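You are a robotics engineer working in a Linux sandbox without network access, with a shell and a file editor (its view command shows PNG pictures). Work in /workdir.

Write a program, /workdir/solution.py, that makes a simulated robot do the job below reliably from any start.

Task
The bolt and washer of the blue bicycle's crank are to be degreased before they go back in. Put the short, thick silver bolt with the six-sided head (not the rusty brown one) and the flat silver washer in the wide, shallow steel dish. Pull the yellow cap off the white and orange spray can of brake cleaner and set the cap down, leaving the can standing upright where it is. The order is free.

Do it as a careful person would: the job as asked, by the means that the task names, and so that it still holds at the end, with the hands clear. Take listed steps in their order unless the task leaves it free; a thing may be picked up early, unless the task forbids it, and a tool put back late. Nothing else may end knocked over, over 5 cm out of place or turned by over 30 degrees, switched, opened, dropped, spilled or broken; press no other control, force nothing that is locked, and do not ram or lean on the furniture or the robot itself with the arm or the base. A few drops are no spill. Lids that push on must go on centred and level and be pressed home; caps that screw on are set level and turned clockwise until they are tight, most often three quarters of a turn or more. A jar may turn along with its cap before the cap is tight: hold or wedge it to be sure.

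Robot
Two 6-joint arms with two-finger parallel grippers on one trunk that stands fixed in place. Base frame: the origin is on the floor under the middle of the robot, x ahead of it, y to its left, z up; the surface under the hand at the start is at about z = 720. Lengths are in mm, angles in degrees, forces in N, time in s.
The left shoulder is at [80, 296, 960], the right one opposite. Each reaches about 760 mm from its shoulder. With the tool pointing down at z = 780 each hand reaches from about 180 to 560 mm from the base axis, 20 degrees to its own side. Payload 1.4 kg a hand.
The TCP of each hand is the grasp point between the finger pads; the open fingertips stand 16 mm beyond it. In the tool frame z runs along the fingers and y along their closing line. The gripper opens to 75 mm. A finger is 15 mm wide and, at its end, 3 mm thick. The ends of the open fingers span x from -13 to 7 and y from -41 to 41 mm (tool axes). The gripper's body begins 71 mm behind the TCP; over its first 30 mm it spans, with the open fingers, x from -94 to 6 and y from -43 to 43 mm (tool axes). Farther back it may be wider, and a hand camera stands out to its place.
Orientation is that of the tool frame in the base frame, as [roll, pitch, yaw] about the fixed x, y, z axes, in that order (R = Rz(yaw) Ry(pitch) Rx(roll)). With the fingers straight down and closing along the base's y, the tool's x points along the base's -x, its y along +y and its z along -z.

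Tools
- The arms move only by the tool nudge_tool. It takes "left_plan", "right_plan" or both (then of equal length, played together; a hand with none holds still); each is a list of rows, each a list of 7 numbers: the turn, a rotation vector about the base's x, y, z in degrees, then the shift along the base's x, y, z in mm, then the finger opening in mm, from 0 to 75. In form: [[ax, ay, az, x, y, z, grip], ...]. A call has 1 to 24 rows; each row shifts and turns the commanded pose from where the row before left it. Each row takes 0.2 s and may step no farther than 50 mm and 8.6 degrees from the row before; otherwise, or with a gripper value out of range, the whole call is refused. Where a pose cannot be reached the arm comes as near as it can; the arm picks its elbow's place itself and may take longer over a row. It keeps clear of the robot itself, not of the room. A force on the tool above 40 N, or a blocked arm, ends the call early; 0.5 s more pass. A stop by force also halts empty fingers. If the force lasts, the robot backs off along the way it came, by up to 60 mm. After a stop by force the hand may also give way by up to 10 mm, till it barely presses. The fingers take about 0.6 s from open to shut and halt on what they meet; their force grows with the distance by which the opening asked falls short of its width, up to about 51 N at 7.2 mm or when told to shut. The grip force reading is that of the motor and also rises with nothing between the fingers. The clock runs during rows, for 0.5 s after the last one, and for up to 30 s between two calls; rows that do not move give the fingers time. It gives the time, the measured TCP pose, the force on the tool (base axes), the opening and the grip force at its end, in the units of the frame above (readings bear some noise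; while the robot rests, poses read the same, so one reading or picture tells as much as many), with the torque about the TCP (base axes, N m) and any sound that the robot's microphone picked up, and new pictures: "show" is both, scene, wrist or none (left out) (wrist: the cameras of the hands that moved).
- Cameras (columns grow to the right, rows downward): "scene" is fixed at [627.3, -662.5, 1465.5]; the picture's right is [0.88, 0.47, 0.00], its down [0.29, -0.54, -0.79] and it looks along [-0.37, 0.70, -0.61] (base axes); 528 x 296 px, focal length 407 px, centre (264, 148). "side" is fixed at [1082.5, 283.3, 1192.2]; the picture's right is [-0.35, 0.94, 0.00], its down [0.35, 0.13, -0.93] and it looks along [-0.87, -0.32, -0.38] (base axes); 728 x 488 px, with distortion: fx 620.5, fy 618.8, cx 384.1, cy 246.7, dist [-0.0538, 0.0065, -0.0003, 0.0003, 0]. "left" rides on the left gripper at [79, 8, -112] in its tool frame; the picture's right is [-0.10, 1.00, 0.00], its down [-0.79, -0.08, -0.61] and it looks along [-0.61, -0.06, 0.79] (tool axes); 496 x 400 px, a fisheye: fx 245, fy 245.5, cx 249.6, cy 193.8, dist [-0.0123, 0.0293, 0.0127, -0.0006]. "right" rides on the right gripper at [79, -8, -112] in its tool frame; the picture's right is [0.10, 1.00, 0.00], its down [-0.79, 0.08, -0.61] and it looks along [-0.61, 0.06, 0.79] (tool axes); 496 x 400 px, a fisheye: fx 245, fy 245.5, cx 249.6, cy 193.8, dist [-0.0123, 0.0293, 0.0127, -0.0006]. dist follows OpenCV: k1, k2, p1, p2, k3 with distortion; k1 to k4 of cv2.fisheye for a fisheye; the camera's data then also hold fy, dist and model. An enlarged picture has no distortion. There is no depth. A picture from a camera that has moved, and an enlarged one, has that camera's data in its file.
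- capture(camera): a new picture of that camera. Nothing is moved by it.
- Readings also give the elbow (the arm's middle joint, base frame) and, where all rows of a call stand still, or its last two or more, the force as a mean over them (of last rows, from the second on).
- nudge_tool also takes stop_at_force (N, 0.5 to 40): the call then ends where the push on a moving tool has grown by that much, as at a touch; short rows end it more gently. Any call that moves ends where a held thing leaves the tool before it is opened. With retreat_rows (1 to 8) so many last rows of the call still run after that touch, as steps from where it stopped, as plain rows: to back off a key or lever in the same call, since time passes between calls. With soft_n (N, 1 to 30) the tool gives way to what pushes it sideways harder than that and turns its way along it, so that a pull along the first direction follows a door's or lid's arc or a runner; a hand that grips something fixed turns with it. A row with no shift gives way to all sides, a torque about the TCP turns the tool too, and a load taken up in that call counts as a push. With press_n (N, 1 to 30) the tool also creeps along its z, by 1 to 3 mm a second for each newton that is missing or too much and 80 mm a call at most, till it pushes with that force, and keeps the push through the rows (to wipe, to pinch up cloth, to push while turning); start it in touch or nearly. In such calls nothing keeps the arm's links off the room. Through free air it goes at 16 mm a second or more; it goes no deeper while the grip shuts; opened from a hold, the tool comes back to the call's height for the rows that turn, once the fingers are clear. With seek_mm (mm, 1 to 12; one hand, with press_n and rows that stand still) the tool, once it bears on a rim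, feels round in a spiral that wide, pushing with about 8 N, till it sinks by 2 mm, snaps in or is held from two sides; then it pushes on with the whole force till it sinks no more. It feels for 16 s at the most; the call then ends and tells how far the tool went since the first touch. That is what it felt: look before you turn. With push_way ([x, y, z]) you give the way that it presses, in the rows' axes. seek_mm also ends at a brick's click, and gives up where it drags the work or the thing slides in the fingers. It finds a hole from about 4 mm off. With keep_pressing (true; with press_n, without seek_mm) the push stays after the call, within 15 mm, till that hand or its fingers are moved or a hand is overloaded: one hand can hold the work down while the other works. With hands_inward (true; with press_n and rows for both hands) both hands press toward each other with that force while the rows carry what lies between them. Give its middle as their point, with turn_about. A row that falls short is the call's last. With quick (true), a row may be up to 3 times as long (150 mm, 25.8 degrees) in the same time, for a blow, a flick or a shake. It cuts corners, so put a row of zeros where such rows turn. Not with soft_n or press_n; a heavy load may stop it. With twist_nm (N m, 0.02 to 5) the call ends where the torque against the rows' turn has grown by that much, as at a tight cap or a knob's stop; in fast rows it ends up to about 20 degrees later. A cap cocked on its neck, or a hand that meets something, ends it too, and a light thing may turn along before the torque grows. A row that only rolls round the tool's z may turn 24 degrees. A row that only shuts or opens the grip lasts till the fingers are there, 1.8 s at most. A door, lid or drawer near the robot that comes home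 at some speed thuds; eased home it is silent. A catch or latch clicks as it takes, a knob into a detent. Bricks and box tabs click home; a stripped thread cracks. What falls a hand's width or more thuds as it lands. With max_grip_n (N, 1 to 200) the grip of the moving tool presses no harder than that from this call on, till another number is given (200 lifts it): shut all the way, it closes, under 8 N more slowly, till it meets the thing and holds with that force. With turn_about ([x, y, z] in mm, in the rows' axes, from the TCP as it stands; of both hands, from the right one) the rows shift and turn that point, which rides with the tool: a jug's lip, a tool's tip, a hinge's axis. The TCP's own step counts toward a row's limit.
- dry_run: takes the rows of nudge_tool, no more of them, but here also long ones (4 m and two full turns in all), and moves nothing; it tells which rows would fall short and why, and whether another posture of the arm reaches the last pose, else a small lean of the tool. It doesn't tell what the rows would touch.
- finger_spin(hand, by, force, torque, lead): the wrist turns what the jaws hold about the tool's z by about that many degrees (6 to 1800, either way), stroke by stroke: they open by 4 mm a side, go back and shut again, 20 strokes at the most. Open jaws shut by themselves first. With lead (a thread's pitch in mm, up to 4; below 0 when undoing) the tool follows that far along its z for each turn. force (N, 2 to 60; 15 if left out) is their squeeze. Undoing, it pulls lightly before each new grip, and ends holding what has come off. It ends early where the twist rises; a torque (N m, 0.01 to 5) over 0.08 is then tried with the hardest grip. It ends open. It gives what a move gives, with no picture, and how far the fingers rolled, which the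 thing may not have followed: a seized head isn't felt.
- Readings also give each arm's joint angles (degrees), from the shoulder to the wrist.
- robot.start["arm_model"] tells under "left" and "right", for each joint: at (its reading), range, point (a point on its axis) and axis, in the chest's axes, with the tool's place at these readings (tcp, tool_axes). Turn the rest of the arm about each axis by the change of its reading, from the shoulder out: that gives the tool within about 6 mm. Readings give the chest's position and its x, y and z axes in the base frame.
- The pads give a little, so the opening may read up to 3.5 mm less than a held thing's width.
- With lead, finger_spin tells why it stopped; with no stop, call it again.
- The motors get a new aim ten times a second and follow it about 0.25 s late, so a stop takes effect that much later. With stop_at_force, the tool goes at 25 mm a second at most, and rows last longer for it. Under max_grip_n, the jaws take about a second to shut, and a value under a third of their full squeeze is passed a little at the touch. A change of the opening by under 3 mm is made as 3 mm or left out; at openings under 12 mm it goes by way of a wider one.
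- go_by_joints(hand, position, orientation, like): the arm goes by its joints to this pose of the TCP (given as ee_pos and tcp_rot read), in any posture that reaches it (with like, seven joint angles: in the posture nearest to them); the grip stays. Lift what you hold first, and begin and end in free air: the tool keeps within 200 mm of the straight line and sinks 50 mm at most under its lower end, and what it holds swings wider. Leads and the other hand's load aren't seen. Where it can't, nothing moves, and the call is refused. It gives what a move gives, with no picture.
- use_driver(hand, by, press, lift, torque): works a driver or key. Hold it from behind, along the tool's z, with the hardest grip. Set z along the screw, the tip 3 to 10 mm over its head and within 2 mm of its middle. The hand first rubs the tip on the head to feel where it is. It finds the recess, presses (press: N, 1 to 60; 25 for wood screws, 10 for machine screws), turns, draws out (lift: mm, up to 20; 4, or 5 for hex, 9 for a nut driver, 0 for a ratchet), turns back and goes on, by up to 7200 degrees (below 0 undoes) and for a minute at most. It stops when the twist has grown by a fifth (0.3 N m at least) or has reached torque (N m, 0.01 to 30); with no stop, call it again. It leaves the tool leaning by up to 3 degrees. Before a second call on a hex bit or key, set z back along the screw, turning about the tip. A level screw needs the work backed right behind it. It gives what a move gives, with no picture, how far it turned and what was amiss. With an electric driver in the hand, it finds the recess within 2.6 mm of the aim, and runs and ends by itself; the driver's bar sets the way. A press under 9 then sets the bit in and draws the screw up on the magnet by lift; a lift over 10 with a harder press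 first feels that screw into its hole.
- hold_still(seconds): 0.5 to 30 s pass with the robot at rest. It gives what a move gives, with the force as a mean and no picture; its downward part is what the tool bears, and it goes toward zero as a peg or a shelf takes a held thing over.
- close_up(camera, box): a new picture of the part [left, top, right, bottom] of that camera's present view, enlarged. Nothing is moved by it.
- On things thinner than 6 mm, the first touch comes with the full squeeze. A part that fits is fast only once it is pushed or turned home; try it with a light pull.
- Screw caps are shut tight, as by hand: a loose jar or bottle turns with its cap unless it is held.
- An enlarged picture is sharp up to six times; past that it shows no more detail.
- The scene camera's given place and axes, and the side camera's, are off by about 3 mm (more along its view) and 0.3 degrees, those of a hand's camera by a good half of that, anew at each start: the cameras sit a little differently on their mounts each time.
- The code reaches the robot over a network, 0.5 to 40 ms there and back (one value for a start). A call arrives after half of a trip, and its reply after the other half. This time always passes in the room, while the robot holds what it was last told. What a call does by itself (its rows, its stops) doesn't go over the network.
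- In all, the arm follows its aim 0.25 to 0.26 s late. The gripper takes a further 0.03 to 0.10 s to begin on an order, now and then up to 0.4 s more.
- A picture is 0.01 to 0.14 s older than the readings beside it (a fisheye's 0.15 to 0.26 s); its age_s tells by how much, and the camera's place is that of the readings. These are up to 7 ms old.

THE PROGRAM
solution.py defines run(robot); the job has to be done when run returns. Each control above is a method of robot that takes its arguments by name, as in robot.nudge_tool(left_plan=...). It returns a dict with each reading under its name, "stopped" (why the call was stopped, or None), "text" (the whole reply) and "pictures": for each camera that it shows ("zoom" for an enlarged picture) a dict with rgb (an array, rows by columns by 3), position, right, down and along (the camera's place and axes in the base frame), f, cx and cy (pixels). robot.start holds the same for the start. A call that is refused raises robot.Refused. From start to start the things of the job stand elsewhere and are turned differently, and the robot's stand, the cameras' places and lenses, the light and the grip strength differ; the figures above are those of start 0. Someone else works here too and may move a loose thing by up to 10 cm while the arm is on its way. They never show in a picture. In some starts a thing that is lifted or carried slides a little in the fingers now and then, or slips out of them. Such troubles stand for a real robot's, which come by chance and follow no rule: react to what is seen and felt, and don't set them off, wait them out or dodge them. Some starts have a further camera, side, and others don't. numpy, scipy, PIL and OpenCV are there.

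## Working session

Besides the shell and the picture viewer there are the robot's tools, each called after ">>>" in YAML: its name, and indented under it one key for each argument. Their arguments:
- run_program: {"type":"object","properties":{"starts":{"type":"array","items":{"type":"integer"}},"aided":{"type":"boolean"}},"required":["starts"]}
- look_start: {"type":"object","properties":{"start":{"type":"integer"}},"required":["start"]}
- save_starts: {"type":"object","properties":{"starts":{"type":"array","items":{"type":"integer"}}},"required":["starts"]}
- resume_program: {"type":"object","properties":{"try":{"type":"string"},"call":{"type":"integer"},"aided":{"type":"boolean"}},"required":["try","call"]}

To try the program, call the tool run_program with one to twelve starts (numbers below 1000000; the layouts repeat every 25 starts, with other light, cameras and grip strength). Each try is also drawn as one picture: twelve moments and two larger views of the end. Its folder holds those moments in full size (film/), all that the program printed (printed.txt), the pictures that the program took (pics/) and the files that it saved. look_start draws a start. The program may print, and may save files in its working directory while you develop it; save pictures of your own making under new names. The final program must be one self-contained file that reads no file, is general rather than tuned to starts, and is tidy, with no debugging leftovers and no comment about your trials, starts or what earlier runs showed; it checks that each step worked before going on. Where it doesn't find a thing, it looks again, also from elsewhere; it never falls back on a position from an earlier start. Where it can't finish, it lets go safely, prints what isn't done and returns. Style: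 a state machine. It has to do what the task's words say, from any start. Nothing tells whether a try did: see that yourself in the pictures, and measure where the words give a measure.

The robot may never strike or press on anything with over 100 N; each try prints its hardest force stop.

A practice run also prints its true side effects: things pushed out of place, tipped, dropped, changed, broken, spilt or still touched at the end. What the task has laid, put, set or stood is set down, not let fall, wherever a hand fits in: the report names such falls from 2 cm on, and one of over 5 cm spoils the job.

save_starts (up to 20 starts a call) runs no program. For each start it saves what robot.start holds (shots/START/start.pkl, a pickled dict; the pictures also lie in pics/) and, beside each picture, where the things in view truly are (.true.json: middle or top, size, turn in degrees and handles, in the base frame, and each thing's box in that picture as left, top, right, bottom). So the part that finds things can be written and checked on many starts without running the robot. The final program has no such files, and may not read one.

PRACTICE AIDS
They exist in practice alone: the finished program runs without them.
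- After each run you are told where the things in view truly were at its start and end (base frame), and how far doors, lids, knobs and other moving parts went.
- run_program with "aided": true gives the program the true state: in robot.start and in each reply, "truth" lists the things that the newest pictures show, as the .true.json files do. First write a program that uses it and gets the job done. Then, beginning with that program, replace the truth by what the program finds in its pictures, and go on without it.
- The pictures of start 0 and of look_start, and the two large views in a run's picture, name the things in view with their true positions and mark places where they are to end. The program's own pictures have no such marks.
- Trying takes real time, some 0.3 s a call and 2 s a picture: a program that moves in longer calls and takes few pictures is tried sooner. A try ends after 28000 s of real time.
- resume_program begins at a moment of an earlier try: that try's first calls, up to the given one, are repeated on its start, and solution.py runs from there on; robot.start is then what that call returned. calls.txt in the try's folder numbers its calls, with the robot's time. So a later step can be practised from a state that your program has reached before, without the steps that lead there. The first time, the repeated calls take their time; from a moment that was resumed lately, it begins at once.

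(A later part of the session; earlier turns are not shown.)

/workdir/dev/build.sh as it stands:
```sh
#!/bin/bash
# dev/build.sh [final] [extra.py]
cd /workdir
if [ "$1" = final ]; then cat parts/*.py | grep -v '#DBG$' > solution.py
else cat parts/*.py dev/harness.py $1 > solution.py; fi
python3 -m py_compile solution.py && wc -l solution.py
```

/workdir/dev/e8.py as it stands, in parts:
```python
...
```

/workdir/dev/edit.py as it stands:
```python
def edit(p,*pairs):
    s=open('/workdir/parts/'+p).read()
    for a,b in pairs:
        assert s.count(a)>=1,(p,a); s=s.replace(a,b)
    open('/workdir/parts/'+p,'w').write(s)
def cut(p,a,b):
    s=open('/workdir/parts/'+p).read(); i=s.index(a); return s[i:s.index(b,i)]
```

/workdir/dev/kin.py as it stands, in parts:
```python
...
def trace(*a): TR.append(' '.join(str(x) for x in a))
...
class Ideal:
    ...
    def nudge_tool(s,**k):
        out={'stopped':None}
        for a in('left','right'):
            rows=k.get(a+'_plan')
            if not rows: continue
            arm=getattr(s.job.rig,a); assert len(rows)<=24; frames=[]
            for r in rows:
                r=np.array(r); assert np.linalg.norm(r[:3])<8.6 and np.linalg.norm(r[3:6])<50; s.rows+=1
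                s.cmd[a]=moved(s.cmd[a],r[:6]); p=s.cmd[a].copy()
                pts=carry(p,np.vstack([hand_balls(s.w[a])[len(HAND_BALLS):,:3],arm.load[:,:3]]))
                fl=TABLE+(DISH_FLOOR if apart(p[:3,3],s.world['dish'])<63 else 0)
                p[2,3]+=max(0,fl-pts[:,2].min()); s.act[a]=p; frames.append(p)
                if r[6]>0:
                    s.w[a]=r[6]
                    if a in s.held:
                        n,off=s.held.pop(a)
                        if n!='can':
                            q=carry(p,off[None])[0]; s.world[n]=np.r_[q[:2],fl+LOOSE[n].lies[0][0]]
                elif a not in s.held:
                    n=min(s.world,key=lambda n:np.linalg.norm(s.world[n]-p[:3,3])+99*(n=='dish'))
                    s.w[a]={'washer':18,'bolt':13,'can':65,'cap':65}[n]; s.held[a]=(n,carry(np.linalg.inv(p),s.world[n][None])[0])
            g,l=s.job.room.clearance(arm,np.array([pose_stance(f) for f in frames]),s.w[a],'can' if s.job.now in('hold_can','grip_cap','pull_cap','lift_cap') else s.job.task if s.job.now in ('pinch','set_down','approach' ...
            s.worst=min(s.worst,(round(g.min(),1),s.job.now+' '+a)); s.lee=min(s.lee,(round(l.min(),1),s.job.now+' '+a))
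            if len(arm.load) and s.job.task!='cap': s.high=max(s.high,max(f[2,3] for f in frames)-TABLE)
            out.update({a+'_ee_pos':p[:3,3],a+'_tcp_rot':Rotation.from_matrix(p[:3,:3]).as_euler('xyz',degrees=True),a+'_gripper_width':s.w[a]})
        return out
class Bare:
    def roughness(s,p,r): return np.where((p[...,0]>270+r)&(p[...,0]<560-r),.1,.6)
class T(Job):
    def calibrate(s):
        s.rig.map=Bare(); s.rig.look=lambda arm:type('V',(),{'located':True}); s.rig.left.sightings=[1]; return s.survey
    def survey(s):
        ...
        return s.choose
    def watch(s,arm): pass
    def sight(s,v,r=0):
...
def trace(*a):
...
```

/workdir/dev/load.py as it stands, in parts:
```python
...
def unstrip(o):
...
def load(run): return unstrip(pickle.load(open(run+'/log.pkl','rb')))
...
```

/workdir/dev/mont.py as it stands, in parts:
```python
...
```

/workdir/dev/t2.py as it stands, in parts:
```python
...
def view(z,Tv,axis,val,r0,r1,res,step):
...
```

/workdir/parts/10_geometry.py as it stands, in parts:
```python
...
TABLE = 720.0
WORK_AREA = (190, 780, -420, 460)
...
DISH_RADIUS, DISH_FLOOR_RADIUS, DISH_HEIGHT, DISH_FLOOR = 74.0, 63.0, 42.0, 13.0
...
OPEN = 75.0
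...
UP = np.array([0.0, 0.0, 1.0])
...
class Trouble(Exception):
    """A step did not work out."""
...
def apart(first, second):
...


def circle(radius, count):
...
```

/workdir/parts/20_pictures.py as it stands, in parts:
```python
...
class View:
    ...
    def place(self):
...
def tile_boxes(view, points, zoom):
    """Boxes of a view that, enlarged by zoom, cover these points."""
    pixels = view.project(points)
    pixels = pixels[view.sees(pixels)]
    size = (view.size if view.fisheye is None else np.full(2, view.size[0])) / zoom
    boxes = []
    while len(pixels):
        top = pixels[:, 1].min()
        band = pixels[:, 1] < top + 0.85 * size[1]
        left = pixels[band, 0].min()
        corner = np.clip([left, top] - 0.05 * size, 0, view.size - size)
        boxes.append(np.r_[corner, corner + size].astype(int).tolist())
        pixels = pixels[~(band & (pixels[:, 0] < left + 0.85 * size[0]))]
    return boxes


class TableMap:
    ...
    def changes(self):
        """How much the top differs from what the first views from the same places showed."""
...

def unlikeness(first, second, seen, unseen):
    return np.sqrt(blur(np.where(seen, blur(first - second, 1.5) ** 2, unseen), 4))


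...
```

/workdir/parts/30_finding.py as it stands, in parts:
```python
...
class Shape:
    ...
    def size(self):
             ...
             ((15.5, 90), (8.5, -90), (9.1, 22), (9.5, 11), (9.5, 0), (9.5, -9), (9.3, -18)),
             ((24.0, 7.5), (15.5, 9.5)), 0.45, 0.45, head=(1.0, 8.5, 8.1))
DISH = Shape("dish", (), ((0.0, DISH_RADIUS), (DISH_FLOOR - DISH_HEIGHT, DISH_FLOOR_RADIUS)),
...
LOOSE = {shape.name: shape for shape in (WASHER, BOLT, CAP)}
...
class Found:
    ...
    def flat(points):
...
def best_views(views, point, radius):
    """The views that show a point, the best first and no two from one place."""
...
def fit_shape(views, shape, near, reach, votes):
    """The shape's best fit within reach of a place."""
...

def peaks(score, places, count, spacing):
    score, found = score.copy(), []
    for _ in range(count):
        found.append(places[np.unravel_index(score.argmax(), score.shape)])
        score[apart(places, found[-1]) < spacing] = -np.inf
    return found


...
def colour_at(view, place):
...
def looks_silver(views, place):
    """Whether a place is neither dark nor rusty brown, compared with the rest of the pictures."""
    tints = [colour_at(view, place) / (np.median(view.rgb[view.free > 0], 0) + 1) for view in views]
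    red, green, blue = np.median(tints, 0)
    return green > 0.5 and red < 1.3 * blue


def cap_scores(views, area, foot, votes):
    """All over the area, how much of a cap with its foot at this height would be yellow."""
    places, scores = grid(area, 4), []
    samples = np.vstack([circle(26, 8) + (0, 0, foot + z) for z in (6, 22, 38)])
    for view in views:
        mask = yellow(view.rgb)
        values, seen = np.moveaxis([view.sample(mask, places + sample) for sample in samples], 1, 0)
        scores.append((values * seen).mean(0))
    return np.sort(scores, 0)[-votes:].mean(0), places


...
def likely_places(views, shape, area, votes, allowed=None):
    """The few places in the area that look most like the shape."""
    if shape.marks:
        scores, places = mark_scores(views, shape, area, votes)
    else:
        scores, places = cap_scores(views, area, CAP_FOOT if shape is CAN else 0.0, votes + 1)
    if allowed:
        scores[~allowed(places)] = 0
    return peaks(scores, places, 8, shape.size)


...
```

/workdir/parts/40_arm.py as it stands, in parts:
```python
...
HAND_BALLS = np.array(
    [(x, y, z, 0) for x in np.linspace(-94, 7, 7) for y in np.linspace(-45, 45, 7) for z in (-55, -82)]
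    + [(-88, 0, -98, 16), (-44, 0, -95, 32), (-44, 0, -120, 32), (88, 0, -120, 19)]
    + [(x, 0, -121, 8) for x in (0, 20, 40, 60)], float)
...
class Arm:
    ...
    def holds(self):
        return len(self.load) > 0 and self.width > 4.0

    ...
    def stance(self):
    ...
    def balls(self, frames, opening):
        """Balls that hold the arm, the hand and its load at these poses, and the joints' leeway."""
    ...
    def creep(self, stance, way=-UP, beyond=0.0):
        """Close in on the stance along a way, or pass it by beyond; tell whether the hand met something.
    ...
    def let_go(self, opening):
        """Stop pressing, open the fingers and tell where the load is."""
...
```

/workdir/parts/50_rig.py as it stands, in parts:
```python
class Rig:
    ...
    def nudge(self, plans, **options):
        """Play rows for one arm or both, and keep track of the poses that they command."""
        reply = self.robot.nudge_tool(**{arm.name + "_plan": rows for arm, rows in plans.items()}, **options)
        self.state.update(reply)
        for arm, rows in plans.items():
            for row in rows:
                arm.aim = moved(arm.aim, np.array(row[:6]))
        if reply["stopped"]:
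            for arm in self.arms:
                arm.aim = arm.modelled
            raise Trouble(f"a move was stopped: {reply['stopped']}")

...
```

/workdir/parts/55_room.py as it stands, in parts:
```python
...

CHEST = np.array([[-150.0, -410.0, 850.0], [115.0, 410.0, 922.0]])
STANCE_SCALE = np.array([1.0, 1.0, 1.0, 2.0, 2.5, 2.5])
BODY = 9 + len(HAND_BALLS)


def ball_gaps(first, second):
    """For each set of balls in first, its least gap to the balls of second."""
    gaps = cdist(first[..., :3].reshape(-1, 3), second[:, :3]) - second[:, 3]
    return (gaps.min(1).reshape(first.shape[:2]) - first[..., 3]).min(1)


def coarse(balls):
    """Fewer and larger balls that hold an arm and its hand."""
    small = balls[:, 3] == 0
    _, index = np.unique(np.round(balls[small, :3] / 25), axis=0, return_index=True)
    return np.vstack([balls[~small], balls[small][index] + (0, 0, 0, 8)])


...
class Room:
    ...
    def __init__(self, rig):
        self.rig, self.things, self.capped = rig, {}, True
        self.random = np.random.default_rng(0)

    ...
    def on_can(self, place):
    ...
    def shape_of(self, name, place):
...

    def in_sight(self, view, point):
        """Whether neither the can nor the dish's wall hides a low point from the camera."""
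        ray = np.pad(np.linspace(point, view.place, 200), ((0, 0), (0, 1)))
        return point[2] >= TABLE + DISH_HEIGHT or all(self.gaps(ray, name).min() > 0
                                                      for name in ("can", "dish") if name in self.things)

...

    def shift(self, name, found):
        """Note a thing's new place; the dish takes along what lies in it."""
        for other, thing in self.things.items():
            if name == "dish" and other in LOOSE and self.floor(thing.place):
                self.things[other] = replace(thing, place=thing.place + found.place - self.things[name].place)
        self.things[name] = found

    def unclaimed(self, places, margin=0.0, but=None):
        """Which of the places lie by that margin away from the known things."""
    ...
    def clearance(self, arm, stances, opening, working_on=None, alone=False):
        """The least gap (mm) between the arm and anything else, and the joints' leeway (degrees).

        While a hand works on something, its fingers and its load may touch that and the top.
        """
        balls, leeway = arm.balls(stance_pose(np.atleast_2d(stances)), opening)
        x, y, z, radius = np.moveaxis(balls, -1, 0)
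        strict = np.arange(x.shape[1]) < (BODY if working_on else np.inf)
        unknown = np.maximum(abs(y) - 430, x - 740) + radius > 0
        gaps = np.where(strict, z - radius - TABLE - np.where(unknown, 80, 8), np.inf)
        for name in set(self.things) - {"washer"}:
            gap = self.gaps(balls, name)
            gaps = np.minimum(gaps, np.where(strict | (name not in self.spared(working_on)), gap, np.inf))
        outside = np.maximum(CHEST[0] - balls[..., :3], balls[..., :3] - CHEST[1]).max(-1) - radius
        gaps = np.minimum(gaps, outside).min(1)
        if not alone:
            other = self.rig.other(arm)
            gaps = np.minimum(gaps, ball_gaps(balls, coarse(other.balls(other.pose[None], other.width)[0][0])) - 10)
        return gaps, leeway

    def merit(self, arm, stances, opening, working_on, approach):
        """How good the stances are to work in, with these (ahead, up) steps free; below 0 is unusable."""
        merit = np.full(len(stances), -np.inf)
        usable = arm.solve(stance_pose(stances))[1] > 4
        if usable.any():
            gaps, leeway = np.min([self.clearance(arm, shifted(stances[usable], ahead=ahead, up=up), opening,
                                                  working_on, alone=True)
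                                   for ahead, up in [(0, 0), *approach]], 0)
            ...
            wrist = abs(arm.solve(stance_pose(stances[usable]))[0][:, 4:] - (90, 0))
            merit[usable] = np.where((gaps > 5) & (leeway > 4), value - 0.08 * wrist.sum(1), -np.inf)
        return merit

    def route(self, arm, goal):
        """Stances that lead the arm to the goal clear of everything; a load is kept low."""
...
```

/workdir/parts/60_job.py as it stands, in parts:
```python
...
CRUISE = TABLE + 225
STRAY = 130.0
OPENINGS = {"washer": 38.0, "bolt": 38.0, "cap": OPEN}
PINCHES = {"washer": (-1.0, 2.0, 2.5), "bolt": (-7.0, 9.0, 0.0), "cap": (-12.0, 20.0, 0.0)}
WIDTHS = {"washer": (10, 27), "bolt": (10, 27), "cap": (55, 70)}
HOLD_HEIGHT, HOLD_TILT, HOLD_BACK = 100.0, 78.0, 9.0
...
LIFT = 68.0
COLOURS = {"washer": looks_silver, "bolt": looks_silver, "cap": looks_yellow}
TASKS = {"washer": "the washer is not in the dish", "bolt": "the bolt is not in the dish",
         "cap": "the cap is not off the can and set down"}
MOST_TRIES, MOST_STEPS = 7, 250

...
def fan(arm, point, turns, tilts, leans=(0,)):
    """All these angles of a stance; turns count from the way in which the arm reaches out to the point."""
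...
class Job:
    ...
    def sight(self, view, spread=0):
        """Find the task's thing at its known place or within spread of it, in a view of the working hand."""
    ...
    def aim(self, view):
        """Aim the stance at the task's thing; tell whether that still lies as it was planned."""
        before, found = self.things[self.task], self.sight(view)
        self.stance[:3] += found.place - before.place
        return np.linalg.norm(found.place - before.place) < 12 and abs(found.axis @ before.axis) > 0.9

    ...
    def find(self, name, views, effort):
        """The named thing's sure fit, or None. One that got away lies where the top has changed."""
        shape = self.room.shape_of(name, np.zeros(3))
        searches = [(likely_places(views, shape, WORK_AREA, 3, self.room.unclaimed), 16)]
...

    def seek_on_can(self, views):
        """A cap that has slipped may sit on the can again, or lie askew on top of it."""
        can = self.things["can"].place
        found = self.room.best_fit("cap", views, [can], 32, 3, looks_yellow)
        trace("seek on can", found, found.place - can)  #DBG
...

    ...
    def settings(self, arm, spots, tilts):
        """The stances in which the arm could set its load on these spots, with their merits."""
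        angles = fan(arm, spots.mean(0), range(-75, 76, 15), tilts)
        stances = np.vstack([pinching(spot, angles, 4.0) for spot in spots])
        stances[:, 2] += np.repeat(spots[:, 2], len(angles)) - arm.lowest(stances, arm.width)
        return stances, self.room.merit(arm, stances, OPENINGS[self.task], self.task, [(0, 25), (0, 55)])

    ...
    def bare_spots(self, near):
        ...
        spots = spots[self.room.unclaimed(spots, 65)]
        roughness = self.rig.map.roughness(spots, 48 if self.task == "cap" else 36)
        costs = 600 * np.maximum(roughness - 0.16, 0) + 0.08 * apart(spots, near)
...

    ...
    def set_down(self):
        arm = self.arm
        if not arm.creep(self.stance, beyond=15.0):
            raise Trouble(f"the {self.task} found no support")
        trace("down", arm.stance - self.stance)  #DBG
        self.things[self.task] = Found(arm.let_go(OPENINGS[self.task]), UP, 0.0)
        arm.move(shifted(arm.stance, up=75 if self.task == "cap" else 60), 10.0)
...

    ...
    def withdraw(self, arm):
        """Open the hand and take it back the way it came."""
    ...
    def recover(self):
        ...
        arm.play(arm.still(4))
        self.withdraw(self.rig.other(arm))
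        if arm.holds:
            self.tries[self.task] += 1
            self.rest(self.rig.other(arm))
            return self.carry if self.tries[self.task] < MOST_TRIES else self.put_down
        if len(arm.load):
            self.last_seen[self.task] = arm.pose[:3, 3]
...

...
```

View /workdir/v/show.png

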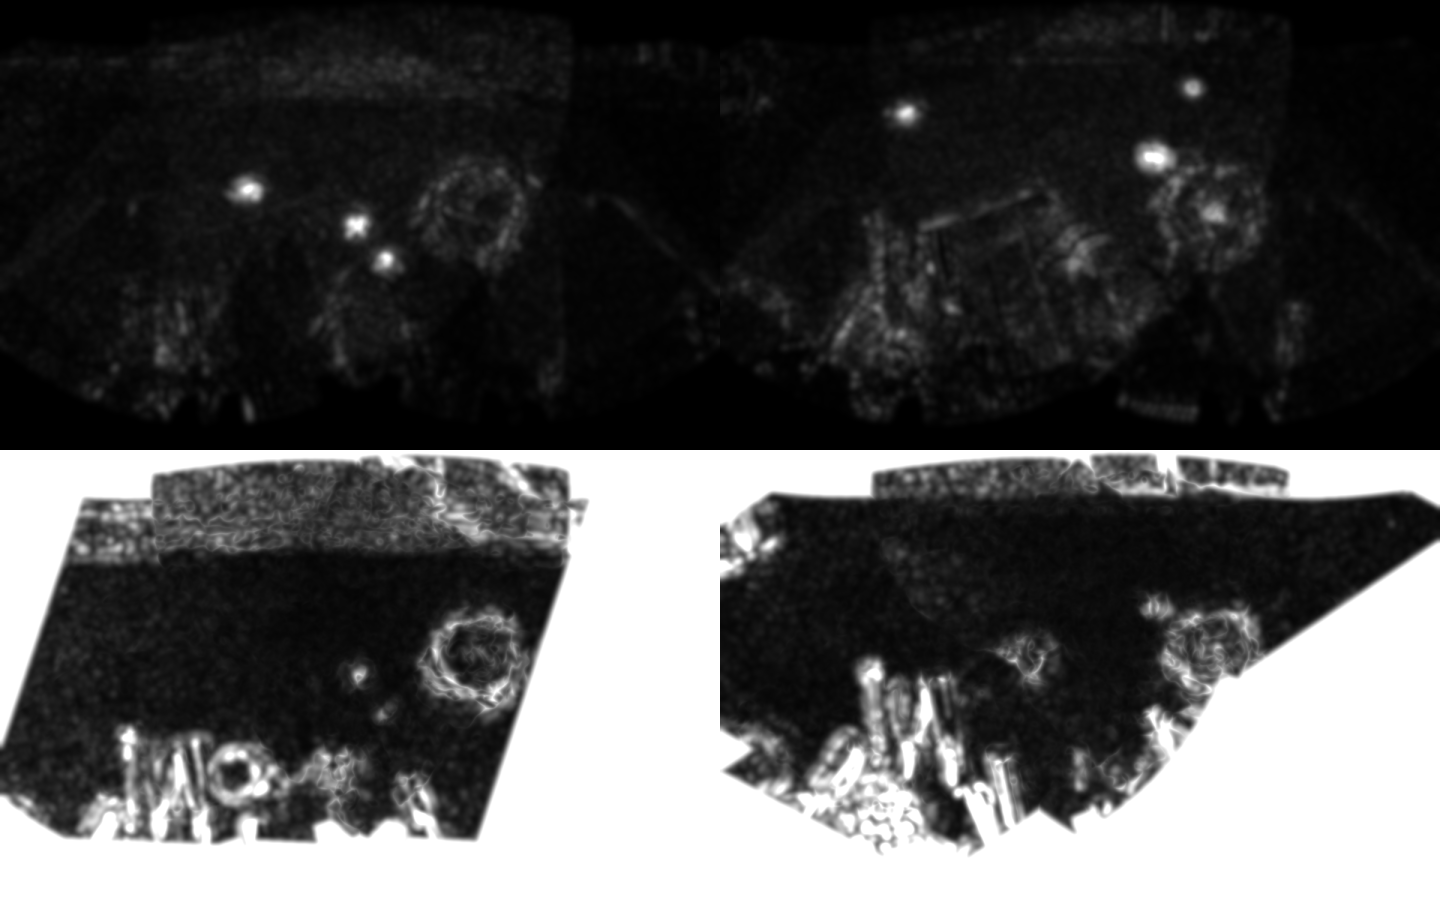

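```bash
cd /workdir; cat > dev/t40.py <<'EOF'
import sys; __name__='m'
exec(open('dev/load.py').read())
def tint(views,place):
    t=[colour_at(view, place) / (np.median(view.rgb[view.free > 0], 0) + 1) for view in views]
    r,g,b=np.median(t,0); c=np.median([colour_at(v,place) for v in views],0); return 'g %.2f r/b %.2f raw r/b %.2f'%(g,r/b,c[0]/c[2])
for n,p in ((5,(517.3,-4,729.3)),(21,(407.4,-97.5,729.3)),(1,(409.6,121.7,729.3))):
    P,vs=pickle.load(open('/tmp/bolt_%d.pkl'%n,'rb')); vs=[unstrip(('View',v)) for v in vs]
    print(n,tint(vs[:4],np.array(p)))
k=0
for n in range(25):
    for f in glob.glob(f'shots/{n}/pics/*.true.json'):
        for t in json.load(open(f))['things']:
            if 'rust' in t['name'] or ('bolt' in t['name'] and 'crank' not in t['name']):
                if 'scene' in f or 'side' in f:
                    k+=1
                    if k<8: print(n,f[-20:],t)
print(sorted({t['name'] for f in glob.glob('shots/*/pics/*.true.json') for t in json.load(open(f))['things']}))
EOF
python3 dev/t40.py
```

```text
5 g 0.90 r/b 0.74 raw r/b 0.93
21 g 0.44 r/b 0.91 raw r/b 1.09
1 g 0.46 r/b 0.93 raw r/b 1.14
['13 mm spanner', '22 mm washer', 'black pliers', 'brake cleaner can', 'crank bolt', 'lid', 'open tin', 'parts dish', 'pedal', 'pedal platform', 'pliers handle', 'red pliers', 'screwdriver']
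```

```bash
cd /workdir; cat > /tmp/ed1.py <<'EOF'
exec(open('dev/edit.py').read())
edit('20_pictures.py',
(cut('20_pictures.py','        top = pixels[:, 1].min()','    return boxes'),
'''        band = pixels[:, 1] < pixels[:, 1].min() + 0.85 * size[1]
        covered = band & (pixels[:, 0] < pixels[band, 0].min() + 0.85 * size[0])
        corner = np.clip((pixels[covered].min(0) + pixels[covered].max(0) - size) / 2, 0, view.size - size)
        boxes.append(np.r_[corner, corner + size].astype(int).tolist())
        pixels = pixels[~covered]
'''),
(cut('20_pictures.py','    def roughness(','def unlikeness'),
'''    def bumps(self):
        """How much each place stands out from a bare top around it."""
        ring = cv2.circle(np.zeros((65, 65), np.uint8), (32, 32), 30, 1, 3)
        return self.unlike - cv2.dilate(self.unlike, ring)

    def highest(self, values, places, radius):
        """The highest of the values, which cover the map, within radius of each of the places."""
        disc = cv2.getStructuringElement(cv2.MORPH_ELLIPSE, (2 * int(radius) + 1,) * 2)
        index = (np.atleast_2d(places)[:, :2] - [self.AREA[0], self.AREA[2]]).T
        return ndimage.map_coordinates(cv2.dilate(values, disc), index, order=0, mode="nearest")


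'''))
edit('30_finding.py',
(cut('30_finding.py','    """Whether a place is neither dark','def cap_scores'),
'''    """Whether a place is not rusty brown, compared with the rest of the pictures."""
    tints = [colour_at(view, place) / (np.median(view.rgb[view.free > 0], 0) + 1) for view in views]
    red, _, blue = np.median(tints, 0)
    return red < 1.3 * blue


'''),
('0.45, 0.45, head','0.45, 0.38, head'),
('''    return peaks(scores, places, 8, shape.size)''','''    return peaks(scores, places, 8, shape.size)'''),
('''def peaks(score, places, count, spacing):
    score, found = score.copy(), []
    for _ in range(count):
''','''def peaks(score, places, count, spacing, least=-np.inf):
    score, found = score.copy(), []
    while len(found) < count and score.max() > least:
'''))
edit('40_arm.py',('self.width > 4.0','self.width > 0.7'))
edit('50_rig.py',
('''        if reply["stopped"]:
''','''        hindrance = reply["stopped"] or ("out of reach" in reply["text"] and "a pose is out of reach")
        if hindrance:
'''),
('''{reply['stopped']}''','{hindrance}'))
edit('55_room.py',
('''CHEST = np.array([[-150.0, -410.0, 850.0], [115.0, 410.0, 922.0]])
''','''CHEST = np.array([[-150.0, -442.0, 785.0], [173.0, 442.0, 858.0]])
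PEDESTALS = np.array([(60.0, y, z, 75.0) for y in (-300, 300) for z in (875, 910, 945)])
'''),
('BODY = 9 + len(HAND_BALLS)','ARM_BALLS = 9\nBODY = ARM_BALLS + len(HAND_BALLS)'),
('''        outside = np.maximum(CHEST[0] - balls[..., :3], balls[..., :3] - CHEST[1]).max(-1) - radius
        gaps = np.minimum(gaps, outside).min(1)
''','''        gaps = np.minimum(gaps, box_gaps(balls, CHEST)).min(1)
        gaps = np.minimum(gaps, ball_gaps(balls[:, ARM_BALLS:], PEDESTALS))
'''),
('''def coarse(balls):''','''def box_gaps(balls, box):
    outside = np.maximum(box[0] - balls[..., :3], balls[..., :3] - box[1])
    return np.linalg.norm(outside.clip(min=0), axis=-1) + outside.max(-1).clip(max=0) - balls[..., 3]


def coarse(balls):'''),
('''        self.rig, self.things, self.capped = rig, {}, True
''','''        self.rig, self.things, self.capped, self.shunned = rig, {}, True, []
'''),
(cut('55_room.py','    def in_sight(','    def shift('),
'''    def in_sight(self, view, point, radius=0.0):
        """Whether neither the can nor the dish's wall hides a low point, or that radius about it, from the camera."""
        ray = np.pad(np.linspace(point, view.place, 200)[3:], ((0, 0), (0, 1)))
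        return point[2] >= TABLE + DISH_HEIGHT or all(self.gaps(ray, name).min() > radius
                                                      for name in ("can", "dish") if name in self.things)

    def best_fit(self, name, views, places, reach, votes=1, doubt=None):
        """The named thing's best fit within reach (in its grains) of one of the places, less the doubt in it."""
        def fit(place, reach):
            shape = self.shape_of(name, place)
            middle, reach = np.r_[place[:2], TABLE + shape.lies[0][0]], reach * shape.grain
            chosen = best_views(views, middle, shape.size + reach / 2)
            chosen = ([view for view in chosen if self.in_sight(view, middle)] or chosen)[:2 * votes]
            if not chosen:
                return Found(middle, UP, 0.0)
            found = fit_shape(chosen, shape, place, reach, votes)
            taken = name in LOOSE and any(apart(self.things[other].place, found.place) < 7
                                          for other in LOOSE if other != name and other in self.things)
            if taken or (doubt and name in COLOURS and not COLOURS[name](chosen, found.place)):
                return replace(found, fit=0.0)
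            return replace(found, fit=found.fit - doubt(found)) if doubt else found

        best = max((fit(place, reach) for place in places), key=lambda found: found.fit)
        return fit(best.place, 10) if best.fit > 0 else best

'''),
('''            merit[usable] = np.where((gaps > 5) & (leeway > 4), value - 0.08 * wrist.sum(1), -np.inf)
''','''            merit[usable] = np.where((gaps > 5) & (leeway > 4), value - 0.08 * wrist.sum(1), -np.inf)
        for failed in self.shunned:
            merit -= 25 * np.exp(-(((stances - failed) * STANCE_SCALE / 50) ** 2).sum(1))
'''),
('''def ball_gaps(''','''COLOURS = {"washer": looks_silver, "bolt": looks_silver, "cap": looks_yellow}


def ball_gaps('''),
('len(HAND_BALLS)\n\n\nCOLOURS','len(HAND_BALLS)\nCOLOURS'))
edit('60_job.py',
('COLOURS = {"washer": looks_silver, "bolt": looks_silver, "cap": looks_yellow}\n',''),
('WIDTHS = {"washer": (10, 27)','WIDTHS = {"washer": (0.7, 27)'),
('''        before, found = self.things[self.task], self.sight(view)
''','''        before = self.things[self.task]
        found = self.sight(view) if self.room.in_sight(view, before.place, 5.0) else before
'''),
(cut('60_job.py','        shape = self.room.shape_of(name, np.zeros(3))','    def seek_on_can'),
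'''        shape, top = self.room.shape_of(name, np.zeros(3)), self.rig.map
        news = np.maximum(top.changes(), top.bumps() * (effort > 2)) * self.room.unclaimed(top.points, but="dish")
        places = likely_places(views, shape, WORK_AREA, 3, self.room.unclaimed)
        if name in LOOSE:
            places += peaks(news, top.points, 6 * effort, shape.size, NEWS)

        def doubt(found):
            if top.highest(news, found.place, shape.size / 2)[0] > NEWS:
                return 0.0
            return 0.08 if abs(found.axis[2]) > 0.9 else 1.0

        found = self.room.best_fit(name, views, places, 40, 2, doubt)
        trace("seek", name, found, len(places), self.room.capped)  #DBG
        return found if found.fit >= shape.least_fit else None

'''),
('32, 3, looks_yellow)','32, 3, lambda found: 0.0)'),
('STRAY = 130.0\n','STRAY = 130.0\nNEWS = 0.4\n'),
('self.rig.map.roughness(spots, 48','self.rig.map.highest(self.rig.map.unlike, spots, 48'),
('''        angles = fan(arm, spots.mean(0), range(-75, 76, 15), tilts)
''','''        by_its_faces = arm.holds and arm.width < 6
        angles = fan(arm, spots.mean(0), range(-75, 76, 15), tilts, (-18, 18) if by_its_faces else (0,))
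'''),
('''        """The stances in which the arm could set its load on these spots, with their merits."""
''','''        """The stances in which the arm could set its load on these spots, with their merits.

        A washer that has flipped up between the fingers is set down leaning, so that it lies flat.
        """
'''),
('''        if not arm.creep(self.stance, beyond=15.0):
            raise Trouble(f"the {self.task} found no support")
''','''        if not arm.creep(self.stance, beyond=15.0) or arm.stance[2] > self.stance[2] + 22:
            raise Trouble(f"the {self.task} found no support where it should")
'''),
('arm.let_go(OPENINGS[self.task]), UP','arm.let_go(min(arm.width + 16, OPEN)), UP'),
('''        self.withdraw(self.rig.other(arm))
        if arm.holds:
''','''        self.withdraw(self.rig.other(arm))
        if self.stance is not None:
            self.room.shunned.append(self.stance.copy())
        if arm.holds:
'''),
('''            return self.carry if self.tries[self.task] < MOST_TRIES else self.put_down
''','''            if self.tries[self.task] > MOST_TRIES:
                return self.put_down
            return self.lift_cap if self.task == "cap" and self.room.on_can(arm.stance) else self.carry
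'''))
EOF
python3 /tmp/ed1.py; grep -n "last_seen" parts/*.py; sed -i "s/def roughness(s,p,r)/unlike=0\n    def highest(s,v,p,r)/; s/out={'stopped':None}/out={'stopped':None,'text':''}/; s/def watch(s,arm): pass/def watch(s,arm): return type('V',(),{'place':(arm.pose@arm.mount)[:3,3]})/; s/s.rig.look=lambda arm:type('V',(),{'located':True})/s.rig.look=lambda arm:type('V',(),{'located':True,'place':(arm.pose@arm.mount)[:3,3]})/" dev/kin.py
```

```text
parts/60_job.py:37:        self.things, self.last_seen = self.room.things, {}
parts/60_job.py:212:                if self.last_seen: keep("survey", wide=wide, close=close, unlike=rig.map.unlike.astype(np.float16), last=dict(self.last_seen), known=dict(self.things))  #DBG
parts/60_job.py:522:            self.last_seen[self.task] = arm.pose[:3, 3]
parts/60_job.py:528:            self.last_seen[self.task] = self.things.pop(self.task).place
```

```bash
cd /workdir; cat > /tmp/ed2.py <<'EOF'
exec(open('dev/edit.py').read())
edit('55_room.py',('200)[3:],','200),'))
edit('30_finding.py',('spacing, least=-np.inf):','spacing):'),('score.max() > least','score.max() > -np.inf'))
edit('60_job.py',('before.place, 5.0)','before.place, 7.0)'),('arm.width + 16','arm.width + 20'),
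('''            places += peaks(news, top.points, 6 * effort, shape.size, NEWS)
''','''            last = self.last_seen.get(name, places[0])
            ranks = np.where(news > NEWS, news - 0.001 * apart(top.points, last), -np.inf)
            places += [last, *peaks(ranks, top.points, 8 * effort, shape.size)]
'''))
EOF
python3 /tmp/ed2.py; dev/build.sh; (python3 dev/kin.py 0 13 > /tmp/k1.txt 2>&1 & python3 dev/kin.py 13 25 > /tmp/k2.txt 2>&1; wait); cat /tmp/k1.txt /tmp/k2.txt
```

```text
1806 solution.py
0  done 3 tries [1, 1, 1] gap (np.float64(-7.3), 'lift_cap right') lee (np.float64(9.4), 'approach left') high 118 rows 567 5s 
1  done 3 tries [1, 1, 1] gap (np.float64(-7.4), 'pull_cap left') lee (np.float64(4.6), 'survey left') high 116 rows 559 5s 
2  done 3 tries [1, 1, 1] gap (np.float64(-5.9), 'lift_cap left') lee (np.float64(9.7), 'approach left') high 119 rows 577 5s 
3  done 3 tries [1, 1, 1] gap (np.float64(-7.1), 'lift_cap right') lee (np.float64(9.6), 'approach left') high 116 rows 582 5s 
4  done 3 tries [1, 1, 1] gap (np.float64(-7.6), 'lift_cap right') lee (np.float64(5.4), 'survey left') high 115 rows 543 5s 
5  done 3 tries [1, 1, 1] gap (np.float64(-14.8), 'lift_cap right') lee (np.float64(2.6), 'survey left') high 110 rows 551 5s 
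6  done 3 tries [1, 1, 1] gap (np.float64(-3.1), 'lift_cap left') lee (np.float64(10.2), 'approach left') high 118 rows 538 5s 
7  done 3 tries [1, 1, 1] gap (np.float64(-14.9), 'lift_cap right') lee (np.float64(4.5), 'hold_can right') high 115 rows 577 4s 
8  done 3 tries [1, 1, 1] gap (np.float64(-4.7), 'lift_cap right') lee (np.float64(8.5), 'approach left') high 113 rows 525 4s 
9  done 3 tries [1, 1, 1] gap (np.float64(-3.2), 'lift_cap right') lee (np.float64(9.0), 'survey left') high 143 rows 580 5s 
10  done 3 tries [1, 2, 1] gap (np.float64(-8.4), 'lift_cap left') lee (np.float64(9.0), 'approach right') high 117 rows 728 7s 
11  done 3 tries [1, 1, 1] gap (np.float64(-10.3), 'lift_cap left') lee (np.float64(6.7), 'survey right') high 117 rows 552 4s 
12  done 3 tries [1, 2, 1] gap (np.float64(-12.7), 'lift_cap right') lee (np.float64(5.8), 'survey left') high 112 rows 707 6s 
13  done 3 tries [1, 1, 1] gap (np.float64(-10.6), 'lift_cap left') lee (np.float64(8.1), 'approach left') high 111 rows 543 4s 
14  done 3 tries [1, 1, 1] gap (np.float64(-5.3), 'lift_cap left') lee (np.float64(9.0), 'approach left') high 119 rows 543 4s 
15  done 3 tries [1, 1, 1] gap (np.float64(-10.7), 'lift_cap left') lee (np.float64(4.4), 'survey left') high 115 rows 589 5s 
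16  done 3 tries [1, 1, 1] gap (np.float64(-8.3), 'lift_cap right') lee (np.float64(7.7), 'survey left') high 119 rows 564 5s 
17  done 3 tries [1, 1, 1] gap (np.float64(-10.3), 'pull_cap right') lee (np.float64(9.5), 'approach left') high 119 rows 544 5s 
18  done 3 tries [1, 1, 1] gap (np.float64(-8.2), 'lift_cap right') lee (np.float64(8.7), 'survey left') high 111 rows 542 5s 
19  done 3 tries [1, 1, 1] gap (np.float64(-4.9), 'lift_cap left') lee (np.float64(5.2), 'survey right') high 117 rows 561 6s 
20  done 3 tries [1, 1, 1] gap (np.float64(-10.6), 'lift_cap right') lee (np.float64(7.9), 'survey left') high 119 rows 568 5s 
21  done 3 tries [1, 1, 1] gap (np.float64(-6.9), 'lift_cap left') lee (np.float64(10.5), 'survey left') high 109 rows 580 6s 
22  done 3 tries [1, 1, 1] gap (np.float64(-7.2), 'lift_cap left') lee (np.float64(11.3), 'survey right') high 119 rows 546 6s 
23  done 3 tries [1, 2, 1] gap (np.float64(-6.4), 'lift_cap left') lee (np.float64(10.3), 'survey left') high 111 rows 714 8s 
24  done 3 tries [1, 1, 1] gap (np.float64(-4.9), 'lift_cap left') lee (np.float64(10.6), 'survey left') high 118 rows 575 6s 
```

```bash
cd /workdir; rm -rf runs/00*/log.pkl runs/01[0-4]_*/log.pkl; df -h /workdir | tail -1; dev/build.sh dev/e8.py
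```

```text
/dev/vda        252G   11G   71G  13% /
1826 solution.py
```

>>> run_program:
  starts: [9,19,5,1,21,16]

```text
start 9: the program ran to its end; ended at 513 s after 524 calls; force stops 0; side effects: none; picture: runs/022_start9/film.png
truly, at the start (base frame, mm): crank bolt middle [362.0, -147.0, 732.0], turned -168.0 degrees; parts dish middle [405.0, 339.0, 741.0], turned -62.0 degrees; 22 mm washer middle [241.0, 158.0, 721.0], turned -88.0 degrees; brake cleaner can middle [419.0, -14.0, 801.0], turned -137.0 degrees; lid middle [419.0, -14.0, 873.0], turned -137.0 degrees; screwdriver middle [658.0, 211.0, 728.0], turned -152.0 degrees
truly, at the end (base frame, mm): crank bolt middle [400.0, 344.0, 742.0], turned -86.0 degrees; parts dish middle [405.0, 339.0, 741.0], turned -62.0 degrees; 22 mm washer middle [422.0, 339.0, 735.0], turned 6.0 degrees; brake cleaner can middle [419.0, -14.0, 801.0], turned -137.0 degrees; open tin middle [280.0, -490.0, 757.0], turned -90.0 degrees; pedal middle [363.0, -641.0, 730.0], turned -10.0 degrees; pedal platform middle [360.0, -654.0, 730.0], turned to 0.0 degrees (shut 0.0, open 360.0); lid middle [389.0, -120.0, 743.0], turned 154.0 degrees; 13 mm spanner middle [591.0, -290.0, 723.0], turned -177.0 degrees; red pliers middle [623.0, -242.0, 726.0], turned 2.0 degrees
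truly, parts that move: pliers handle turns from 0 (shut) to 28 (open) degrees: 0 at the start, 0 to 0 on the way, 0 at the end; pedal platform turns from 0 (shut) to 360 (open) degrees: 0 at the start, 0 to 0 on the way, 0 at the end; pliers handle turns from 0 (shut) to 28 (open) degrees: 0 at the start, 0 to 0 on the way, 0 at the end; twist shifter turns from 0 (shut) to 100 (open) degrees: 0 at the start, 0 to 0 on the way, 0 at the end; pliers handle turns from 0 (shut) to 28 (open) degrees: 0 at the start, 0 to 0 on the way, 0 at the end
INJECTED slip of washer at [239. 161. 771. -77.  -1.  -0.]
carry: slip
INJECTED slip of bolt at [289.  62. 857. -35.  19.  -0.]
carry: slip
INJECTED slip of cap at [425.  -7. 922. 105.  55.  -4.]
lift_cap: slip
calls 524, robot time 513, real 1121, cpu 251

start 19: the program ran to its end; ended at 656 s after 747 calls; force stops 0; side effects: none; picture: runs/022_start19/film.png
truly, at the start (base frame, mm): crank bolt middle [368.0, -225.0, 732.0], turned 88.0 degrees; parts dish middle [538.0, 224.0, 741.0], turned 121.0 degrees; 22 mm washer middle [562.0, 56.0, 721.0], turned -1.0 degrees; brake cleaner can middle [459.0, -43.0, 801.0], turned 17.0 degrees; lid middle [459.0, -43.0, 873.0], turned 17.0 degrees
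truly, at the end (base frame, mm): crank bolt middle [579.0, 226.0, 744.0], turned 80.0 degrees; parts dish middle [538.0, 224.0, 741.0], turned 121.0 degrees; 22 mm washer middle [526.0, 222.0, 735.0], turned -9.0 degrees; brake cleaner can middle [460.0, -45.0, 801.0], turned 18.0 degrees; open tin middle [380.0, -540.0, 757.0], turned -90.0 degrees; lid middle [375.0, -125.0, 743.0], turned 69.0 degrees; pedal middle [463.0, -691.0, 730.0], turned -10.0 degrees; pedal platform middle [460.0, -704.0, 730.0], turned to 0.0 degrees (shut 0.0, open 360.0)
truly, parts that move: pliers handle turns from 0 (shut) to 28 (open) degrees: 0 at the start, 0 to 0 on the way, 0 at the end; pliers handle turns from 0 (shut) to 28 (open) degrees: 0 at the start, 0 to 0 on the way, 0 at the end; pedal platform turns from 0 (shut) to 360 (open) degrees: 0 at the start, 0 to 0 on the way, 0 at the end; pliers handle turns from 0 (shut) to 28 (open) degrees: 0 at the start, 0 to 0 on the way, 0 at the end
pinch: the fingers missed the washer
INJECTED slip of washer at [522. 128. 807. -23.  24.   1.]
carry: slip
INJECTED slip of bolt at [ 369. -221.  778.  -59.   39.    0.]
carry: slip
INJECTED slip of cap at [474. -43. 925. 101.  55.  -4.]
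lift_cap: slip
calls 747, robot time 656, real 1336, cpu 284

start 5: the program ran to its end; ended at 846 s after 903 calls; force stops 0; side effects: none; picture: runs/022_start5/film.png
truly, at the start (base frame, mm): crank bolt middle [458.0, -184.0, 732.0], turned -148.0 degrees; parts dish middle [482.0, 191.0, 741.0], turned -72.0 degrees; 22 mm washer middle [579.0, 36.0, 721.0], turned 146.0 degrees; brake cleaner can middle [674.0, -36.0, 801.0], turned -158.0 degrees; open tin middle [380.0, -590.0, 757.0], turned -90.0 degrees; pedal middle [463.0, -741.0, 730.0], turned -10.0 degrees; pedal platform middle [460.0, -754.0, 730.0], turned to 0.0 degrees (shut 0.0, open 360.0)
truly, at the end (base frame, mm): crank bolt middle [504.0, 206.0, 742.0], turned -117.0 degrees; parts dish middle [476.0, 195.0, 741.0], turned -65.0 degrees; 22 mm washer middle [507.0, 120.0, 721.0], turned 133.0 degrees; brake cleaner can middle [658.0, -35.0, 801.0], turned -145.0 degrees; open tin middle [380.0, -590.0, 757.0], turned -90.0 degrees; grease brush middle [438.0, 698.0, 726.0], turned -6.0 degrees
truly, parts that move: pedal platform turns from 0 (shut) to 360 (open) degrees: 0 at the start, 0 to 0 on the way, 0 at the end; pliers handle turns from 0 (shut) to 28 (open) degrees: 0 at the start, 0 to 0 on the way, 0 at the end; pliers handle turns from 0 (shut) to 28 (open) degrees: 0 at the start, 0 to 0 on the way, 0 at the end; pliers handle turns from 0 (shut) to 28 (open) degrees: 0 at the start, 0 to 0 on the way, 0 at the end
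INJECTED slip of washer at [530.  91. 781. -23.  32.   0.]
carry: slip
pinch: the fingers missed the washer
INJECTED slip of bolt at [479. -51. 805.  29.  38.  -0.]
carry: slip
INJECTED slip of cap at [674. -41. 904.  85.  87.  -5.]
lift_cap: slip
hold_can: a move was stopped: a pose is out of reach
lift_cap: the left hand fell short of its place
recover: the left hand fell short of its place
Not done: the washer is not in the dish
calls 903, robot time 846, real 1783, cpu 377

start 1: the program ran to its end; ended at 705 s after 790 calls; force stops 0; side effects: none; picture: runs/022_start1/film.png
truly, at the start (base frame, mm): crank bolt middle [336.0, -286.0, 732.0], turned -34.0 degrees; parts dish middle [479.0, 221.0, 741.0], turned 99.0 degrees; 22 mm washer middle [296.0, 190.0, 721.0], turned -43.0 degrees; brake cleaner can middle [489.0, -81.0, 801.0], turned -46.0 degrees; lid middle [489.0, -81.0, 873.0], turned -46.0 degrees; pliers handle middle [627.0, -214.0, 725.0], turned to 0.0 degrees (shut 0.0, open 28.0); black pliers middle [625.0, -225.0, 725.0], turned 10.0 degrees; pliers handle middle [618.0, -270.0, 726.0], turned to 0.0 degrees (shut 0.0, open 28.0); 13 mm spanner middle [591.0, -340.0, 723.0], turned -177.0 degrees; red pliers middle [623.0, -292.0, 726.0], turned 2.0 degrees
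truly, at the end (base frame, mm): crank bolt middle [512.0, 222.0, 746.0], turned -144.0 degrees; parts dish middle [479.0, 221.0, 741.0], turned 100.0 degrees; 22 mm washer middle [467.0, 220.0, 735.0], turned -12.0 degrees; brake cleaner can middle [484.0, -72.0, 801.0], turned -62.0 degrees; open tin middle [280.0, -540.0, 757.0], turned -90.0 degrees; pedal middle [363.0, -691.0, 730.0], turned -10.0 degrees; 13 mm spanner middle [591.0, -340.0, 723.0], turned -177.0 degrees; pedal platform middle [360.0, -704.0, 730.0], turned to 0.0 degrees (shut 0.0, open 360.0); red pliers middle [623.0, -292.0, 726.0], turned 2.0 degrees; pliers handle middle [618.0, -270.0, 726.0], turned to 0.0 degrees (shut 0.0, open 28.0); grease brush middle [338.0, 748.0, 726.0], turned -6.0 degrees
truly, parts that move: pliers handle turns from 0 (shut) to 28 (open) degrees: 0 at the start, 0 to 0 on the way, 0 at the end; pliers handle turns from 0 (shut) to 28 (open) degrees: 0 at the start, 0 to 0 on the way, 0 at the end; pedal platform turns from 0 (shut) to 360 (open) degrees: 0 at the start, 0 to 0 on the way, 0 at the end; pliers handle turns from 0 (shut) to 28 (open) degrees: 0 at the start, 0 to 0 on the way, 0 at the end
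INJECTED slip of washer at [341. 212. 788. -27.   1.  -0.]
carry: slip
INJECTED slip of bolt at [477. 140. 830. -28.  43.   0.]
carry: slip
INJECTED slip of cap at [495. -83. 922. -97.  64.   4.]
lift_cap: slip
pinch: the fingers missed the cap
calls 790, robot time 705, real 1399, cpu 298

start 21: the program ran to its end; ended at 545 s after 562 calls; force stops 0; side effects: washer was dropped, not set down; 22 mm washer was let fall 6 cm into its place; picture: runs/022_start21/film.png
truly, at the start (base frame, mm): crank bolt middle [385.0, -118.0, 732.0], turned 75.0 degrees; parts dish middle [383.0, 126.0, 741.0], turned 74.0 degrees; 22 mm washer middle [352.0, -5.0, 721.0], turned -14.0 degrees; brake cleaner can middle [488.0, -57.0, 801.0], turned 122.0 degrees; lid middle [488.0, -57.0, 873.0], turned 122.0 degrees; pliers handle middle [627.0, -264.0, 725.0], turned to 0.0 degrees (shut 0.0, open 28.0); black pliers middle [625.0, -275.0, 725.0], turned 10.0 degrees; pliers handle middle [618.0, -320.0, 726.0], turned to 0.0 degrees (shut 0.0, open 28.0)
truly, at the end (base frame, mm): crank bolt middle [306.0, 120.0, 746.0], turned 56.0 degrees; parts dish middle [313.0, 128.0, 741.0], turned 72.0 degrees; 22 mm washer middle [334.0, 89.0, 735.0], turned -132.0 degrees; brake cleaner can middle [489.0, -58.0, 801.0], turned 122.0 degrees; open tin middle [280.0, -590.0, 757.0], turned -90.0 degrees; lid middle [409.0, -137.0, 743.0], turned 134.0 degrees; 13 mm spanner middle [591.0, -390.0, 723.0], turned -177.0 degrees; grease brush middle [338.0, 698.0, 726.0], turned -6.0 degrees; red pliers middle [622.0, -342.0, 726.0], turned 2.0 degrees; pliers handle middle [618.0, -320.0, 726.0], turned to 0.0 degrees (shut 0.0, open 28.0);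 pedal middle [363.0, -741.0, 730.0], turned -10.0 degrees; black pliers middle [625.0, -275.0, 725.0], turned 10.0 degrees; pedal platform middle [360.0, -754.0, 730.0], turned to 0.0 degrees (shut 0.0, open 360.0); pliers handle middle [627.0, -264.0, 725.0], turned to 0.0 degrees (shut 0.0, open 28.0)
truly, parts that move: pliers handle turns from 0 (shut) to 28 (open) degrees: 0 at the start, 0 to 0 on the way, 0 at the end; pliers handle turns from 0 (shut) to 28 (open) degrees: 0 at the start, 0 to 0 on the way, 0 at the end; pliers handle turns from 0 (shut) to 28 (open) degrees: 0 at the start, 0 to 0 on the way, 0 at the end; pedal platform turns from 0 (shut) to 360 (open) degrees: 0 at the start, 0 to 0 on the way, 0 at the end
INJECTED slip of washer at [306.  72. 814.  42.  16.   0.]
carry: slip
INJECTED slip of bolt at [ 379. -112.  780.  -52.   24.   -0.]
carry: slip
INJECTED slip of cap at [494. -54. 921.  97.  55.  -3.]
lift_cap: slip
calls 562, robot time 545, real 1107, cpu 243

start 16: the program ran to its end; ended at 604 s after 559 calls; force stops 0; side effects: parts dish was pushed out of place; picture: runs/022_start16/film.png
truly, at the start (base frame, mm): crank bolt middle [367.0, -114.0, 732.0], turned 153.0 degrees; parts dish middle [391.0, 223.0, 741.0], turned 125.0 degrees; 22 mm washer middle [240.0, 152.0, 721.0], turned 53.0 degrees; brake cleaner can middle [512.0, 63.0, 801.0], turned -120.0 degrees; lid middle [512.0, 63.0, 873.0], turned -120.0 degrees
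truly, at the end (base frame, mm): crank bolt middle [349.0, 176.0, 745.0], turned 104.0 degrees; parts dish middle [367.0, 175.0, 741.0], turned 115.0 degrees; 22 mm washer middle [369.0, 223.0, 735.0], turned 107.0 degrees; brake cleaner can middle [514.0, 65.0, 801.0], turned -117.0 degrees; open tin middle [280.0, -540.0, 757.0], turned -90.0 degrees; pedal middle [363.0, -691.0, 730.0], turned -10.0 degrees; 13 mm spanner middle [591.0, -340.0, 723.0], turned -177.0 degrees; pedal platform middle [360.0, -704.0, 730.0], turned to 0.0 degrees (shut 0.0, open 360.0); red pliers middle [623.0, -292.0, 726.0], turned 2.0 degrees; pliers handle middle [618.0, -270.0, 726.0], turned to 0.0 degrees (shut 0.0, open 28.0)
truly, parts that move: pliers handle turns from 0 (shut) to 28 (open) degrees: 0 at the start, 0 to 0 on the way, 0 at the end; pliers handle turns from 0 (shut) to 28 (open) degrees: 0 at the start, 0 to 0 on the way, 0 at the end; pedal platform turns from 0 (shut) to 360 (open) degrees: 0 at the start, 0 to 0 on the way, 0 at the end; pliers handle turns from 0 (shut) to 28 (open) degrees: 0 at the start, 0 to 0 on the way, 0 at the end; sliding jaw slides from 0 (shut) to 30 (open) mm: 24 at the start, 24 to 24 on the way, 24 at the end; twist shifter turns from 0 (shut) to 100 (open) degrees: 0 at the start, 0 to 0 on the way, 0 at the end; rear brake lever turns from 0 (shut) to 20 (open) degrees: -0 at the start, -0 to -0 on the way, -0 at the end
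INJECTED slip of bolt at [343.  54. 808. -63.   9.   0.]
carry: slip
INJECTED slip of cap at [527.  52. 925. -93.  55.   5.]
lift_cap: slip
recover: a move was stopped: stopped in row 4 (left hand): the held thing left the tool; the commanded pose is now the measured one
calls 559, robot time 604, real 1437, cpu 450
```

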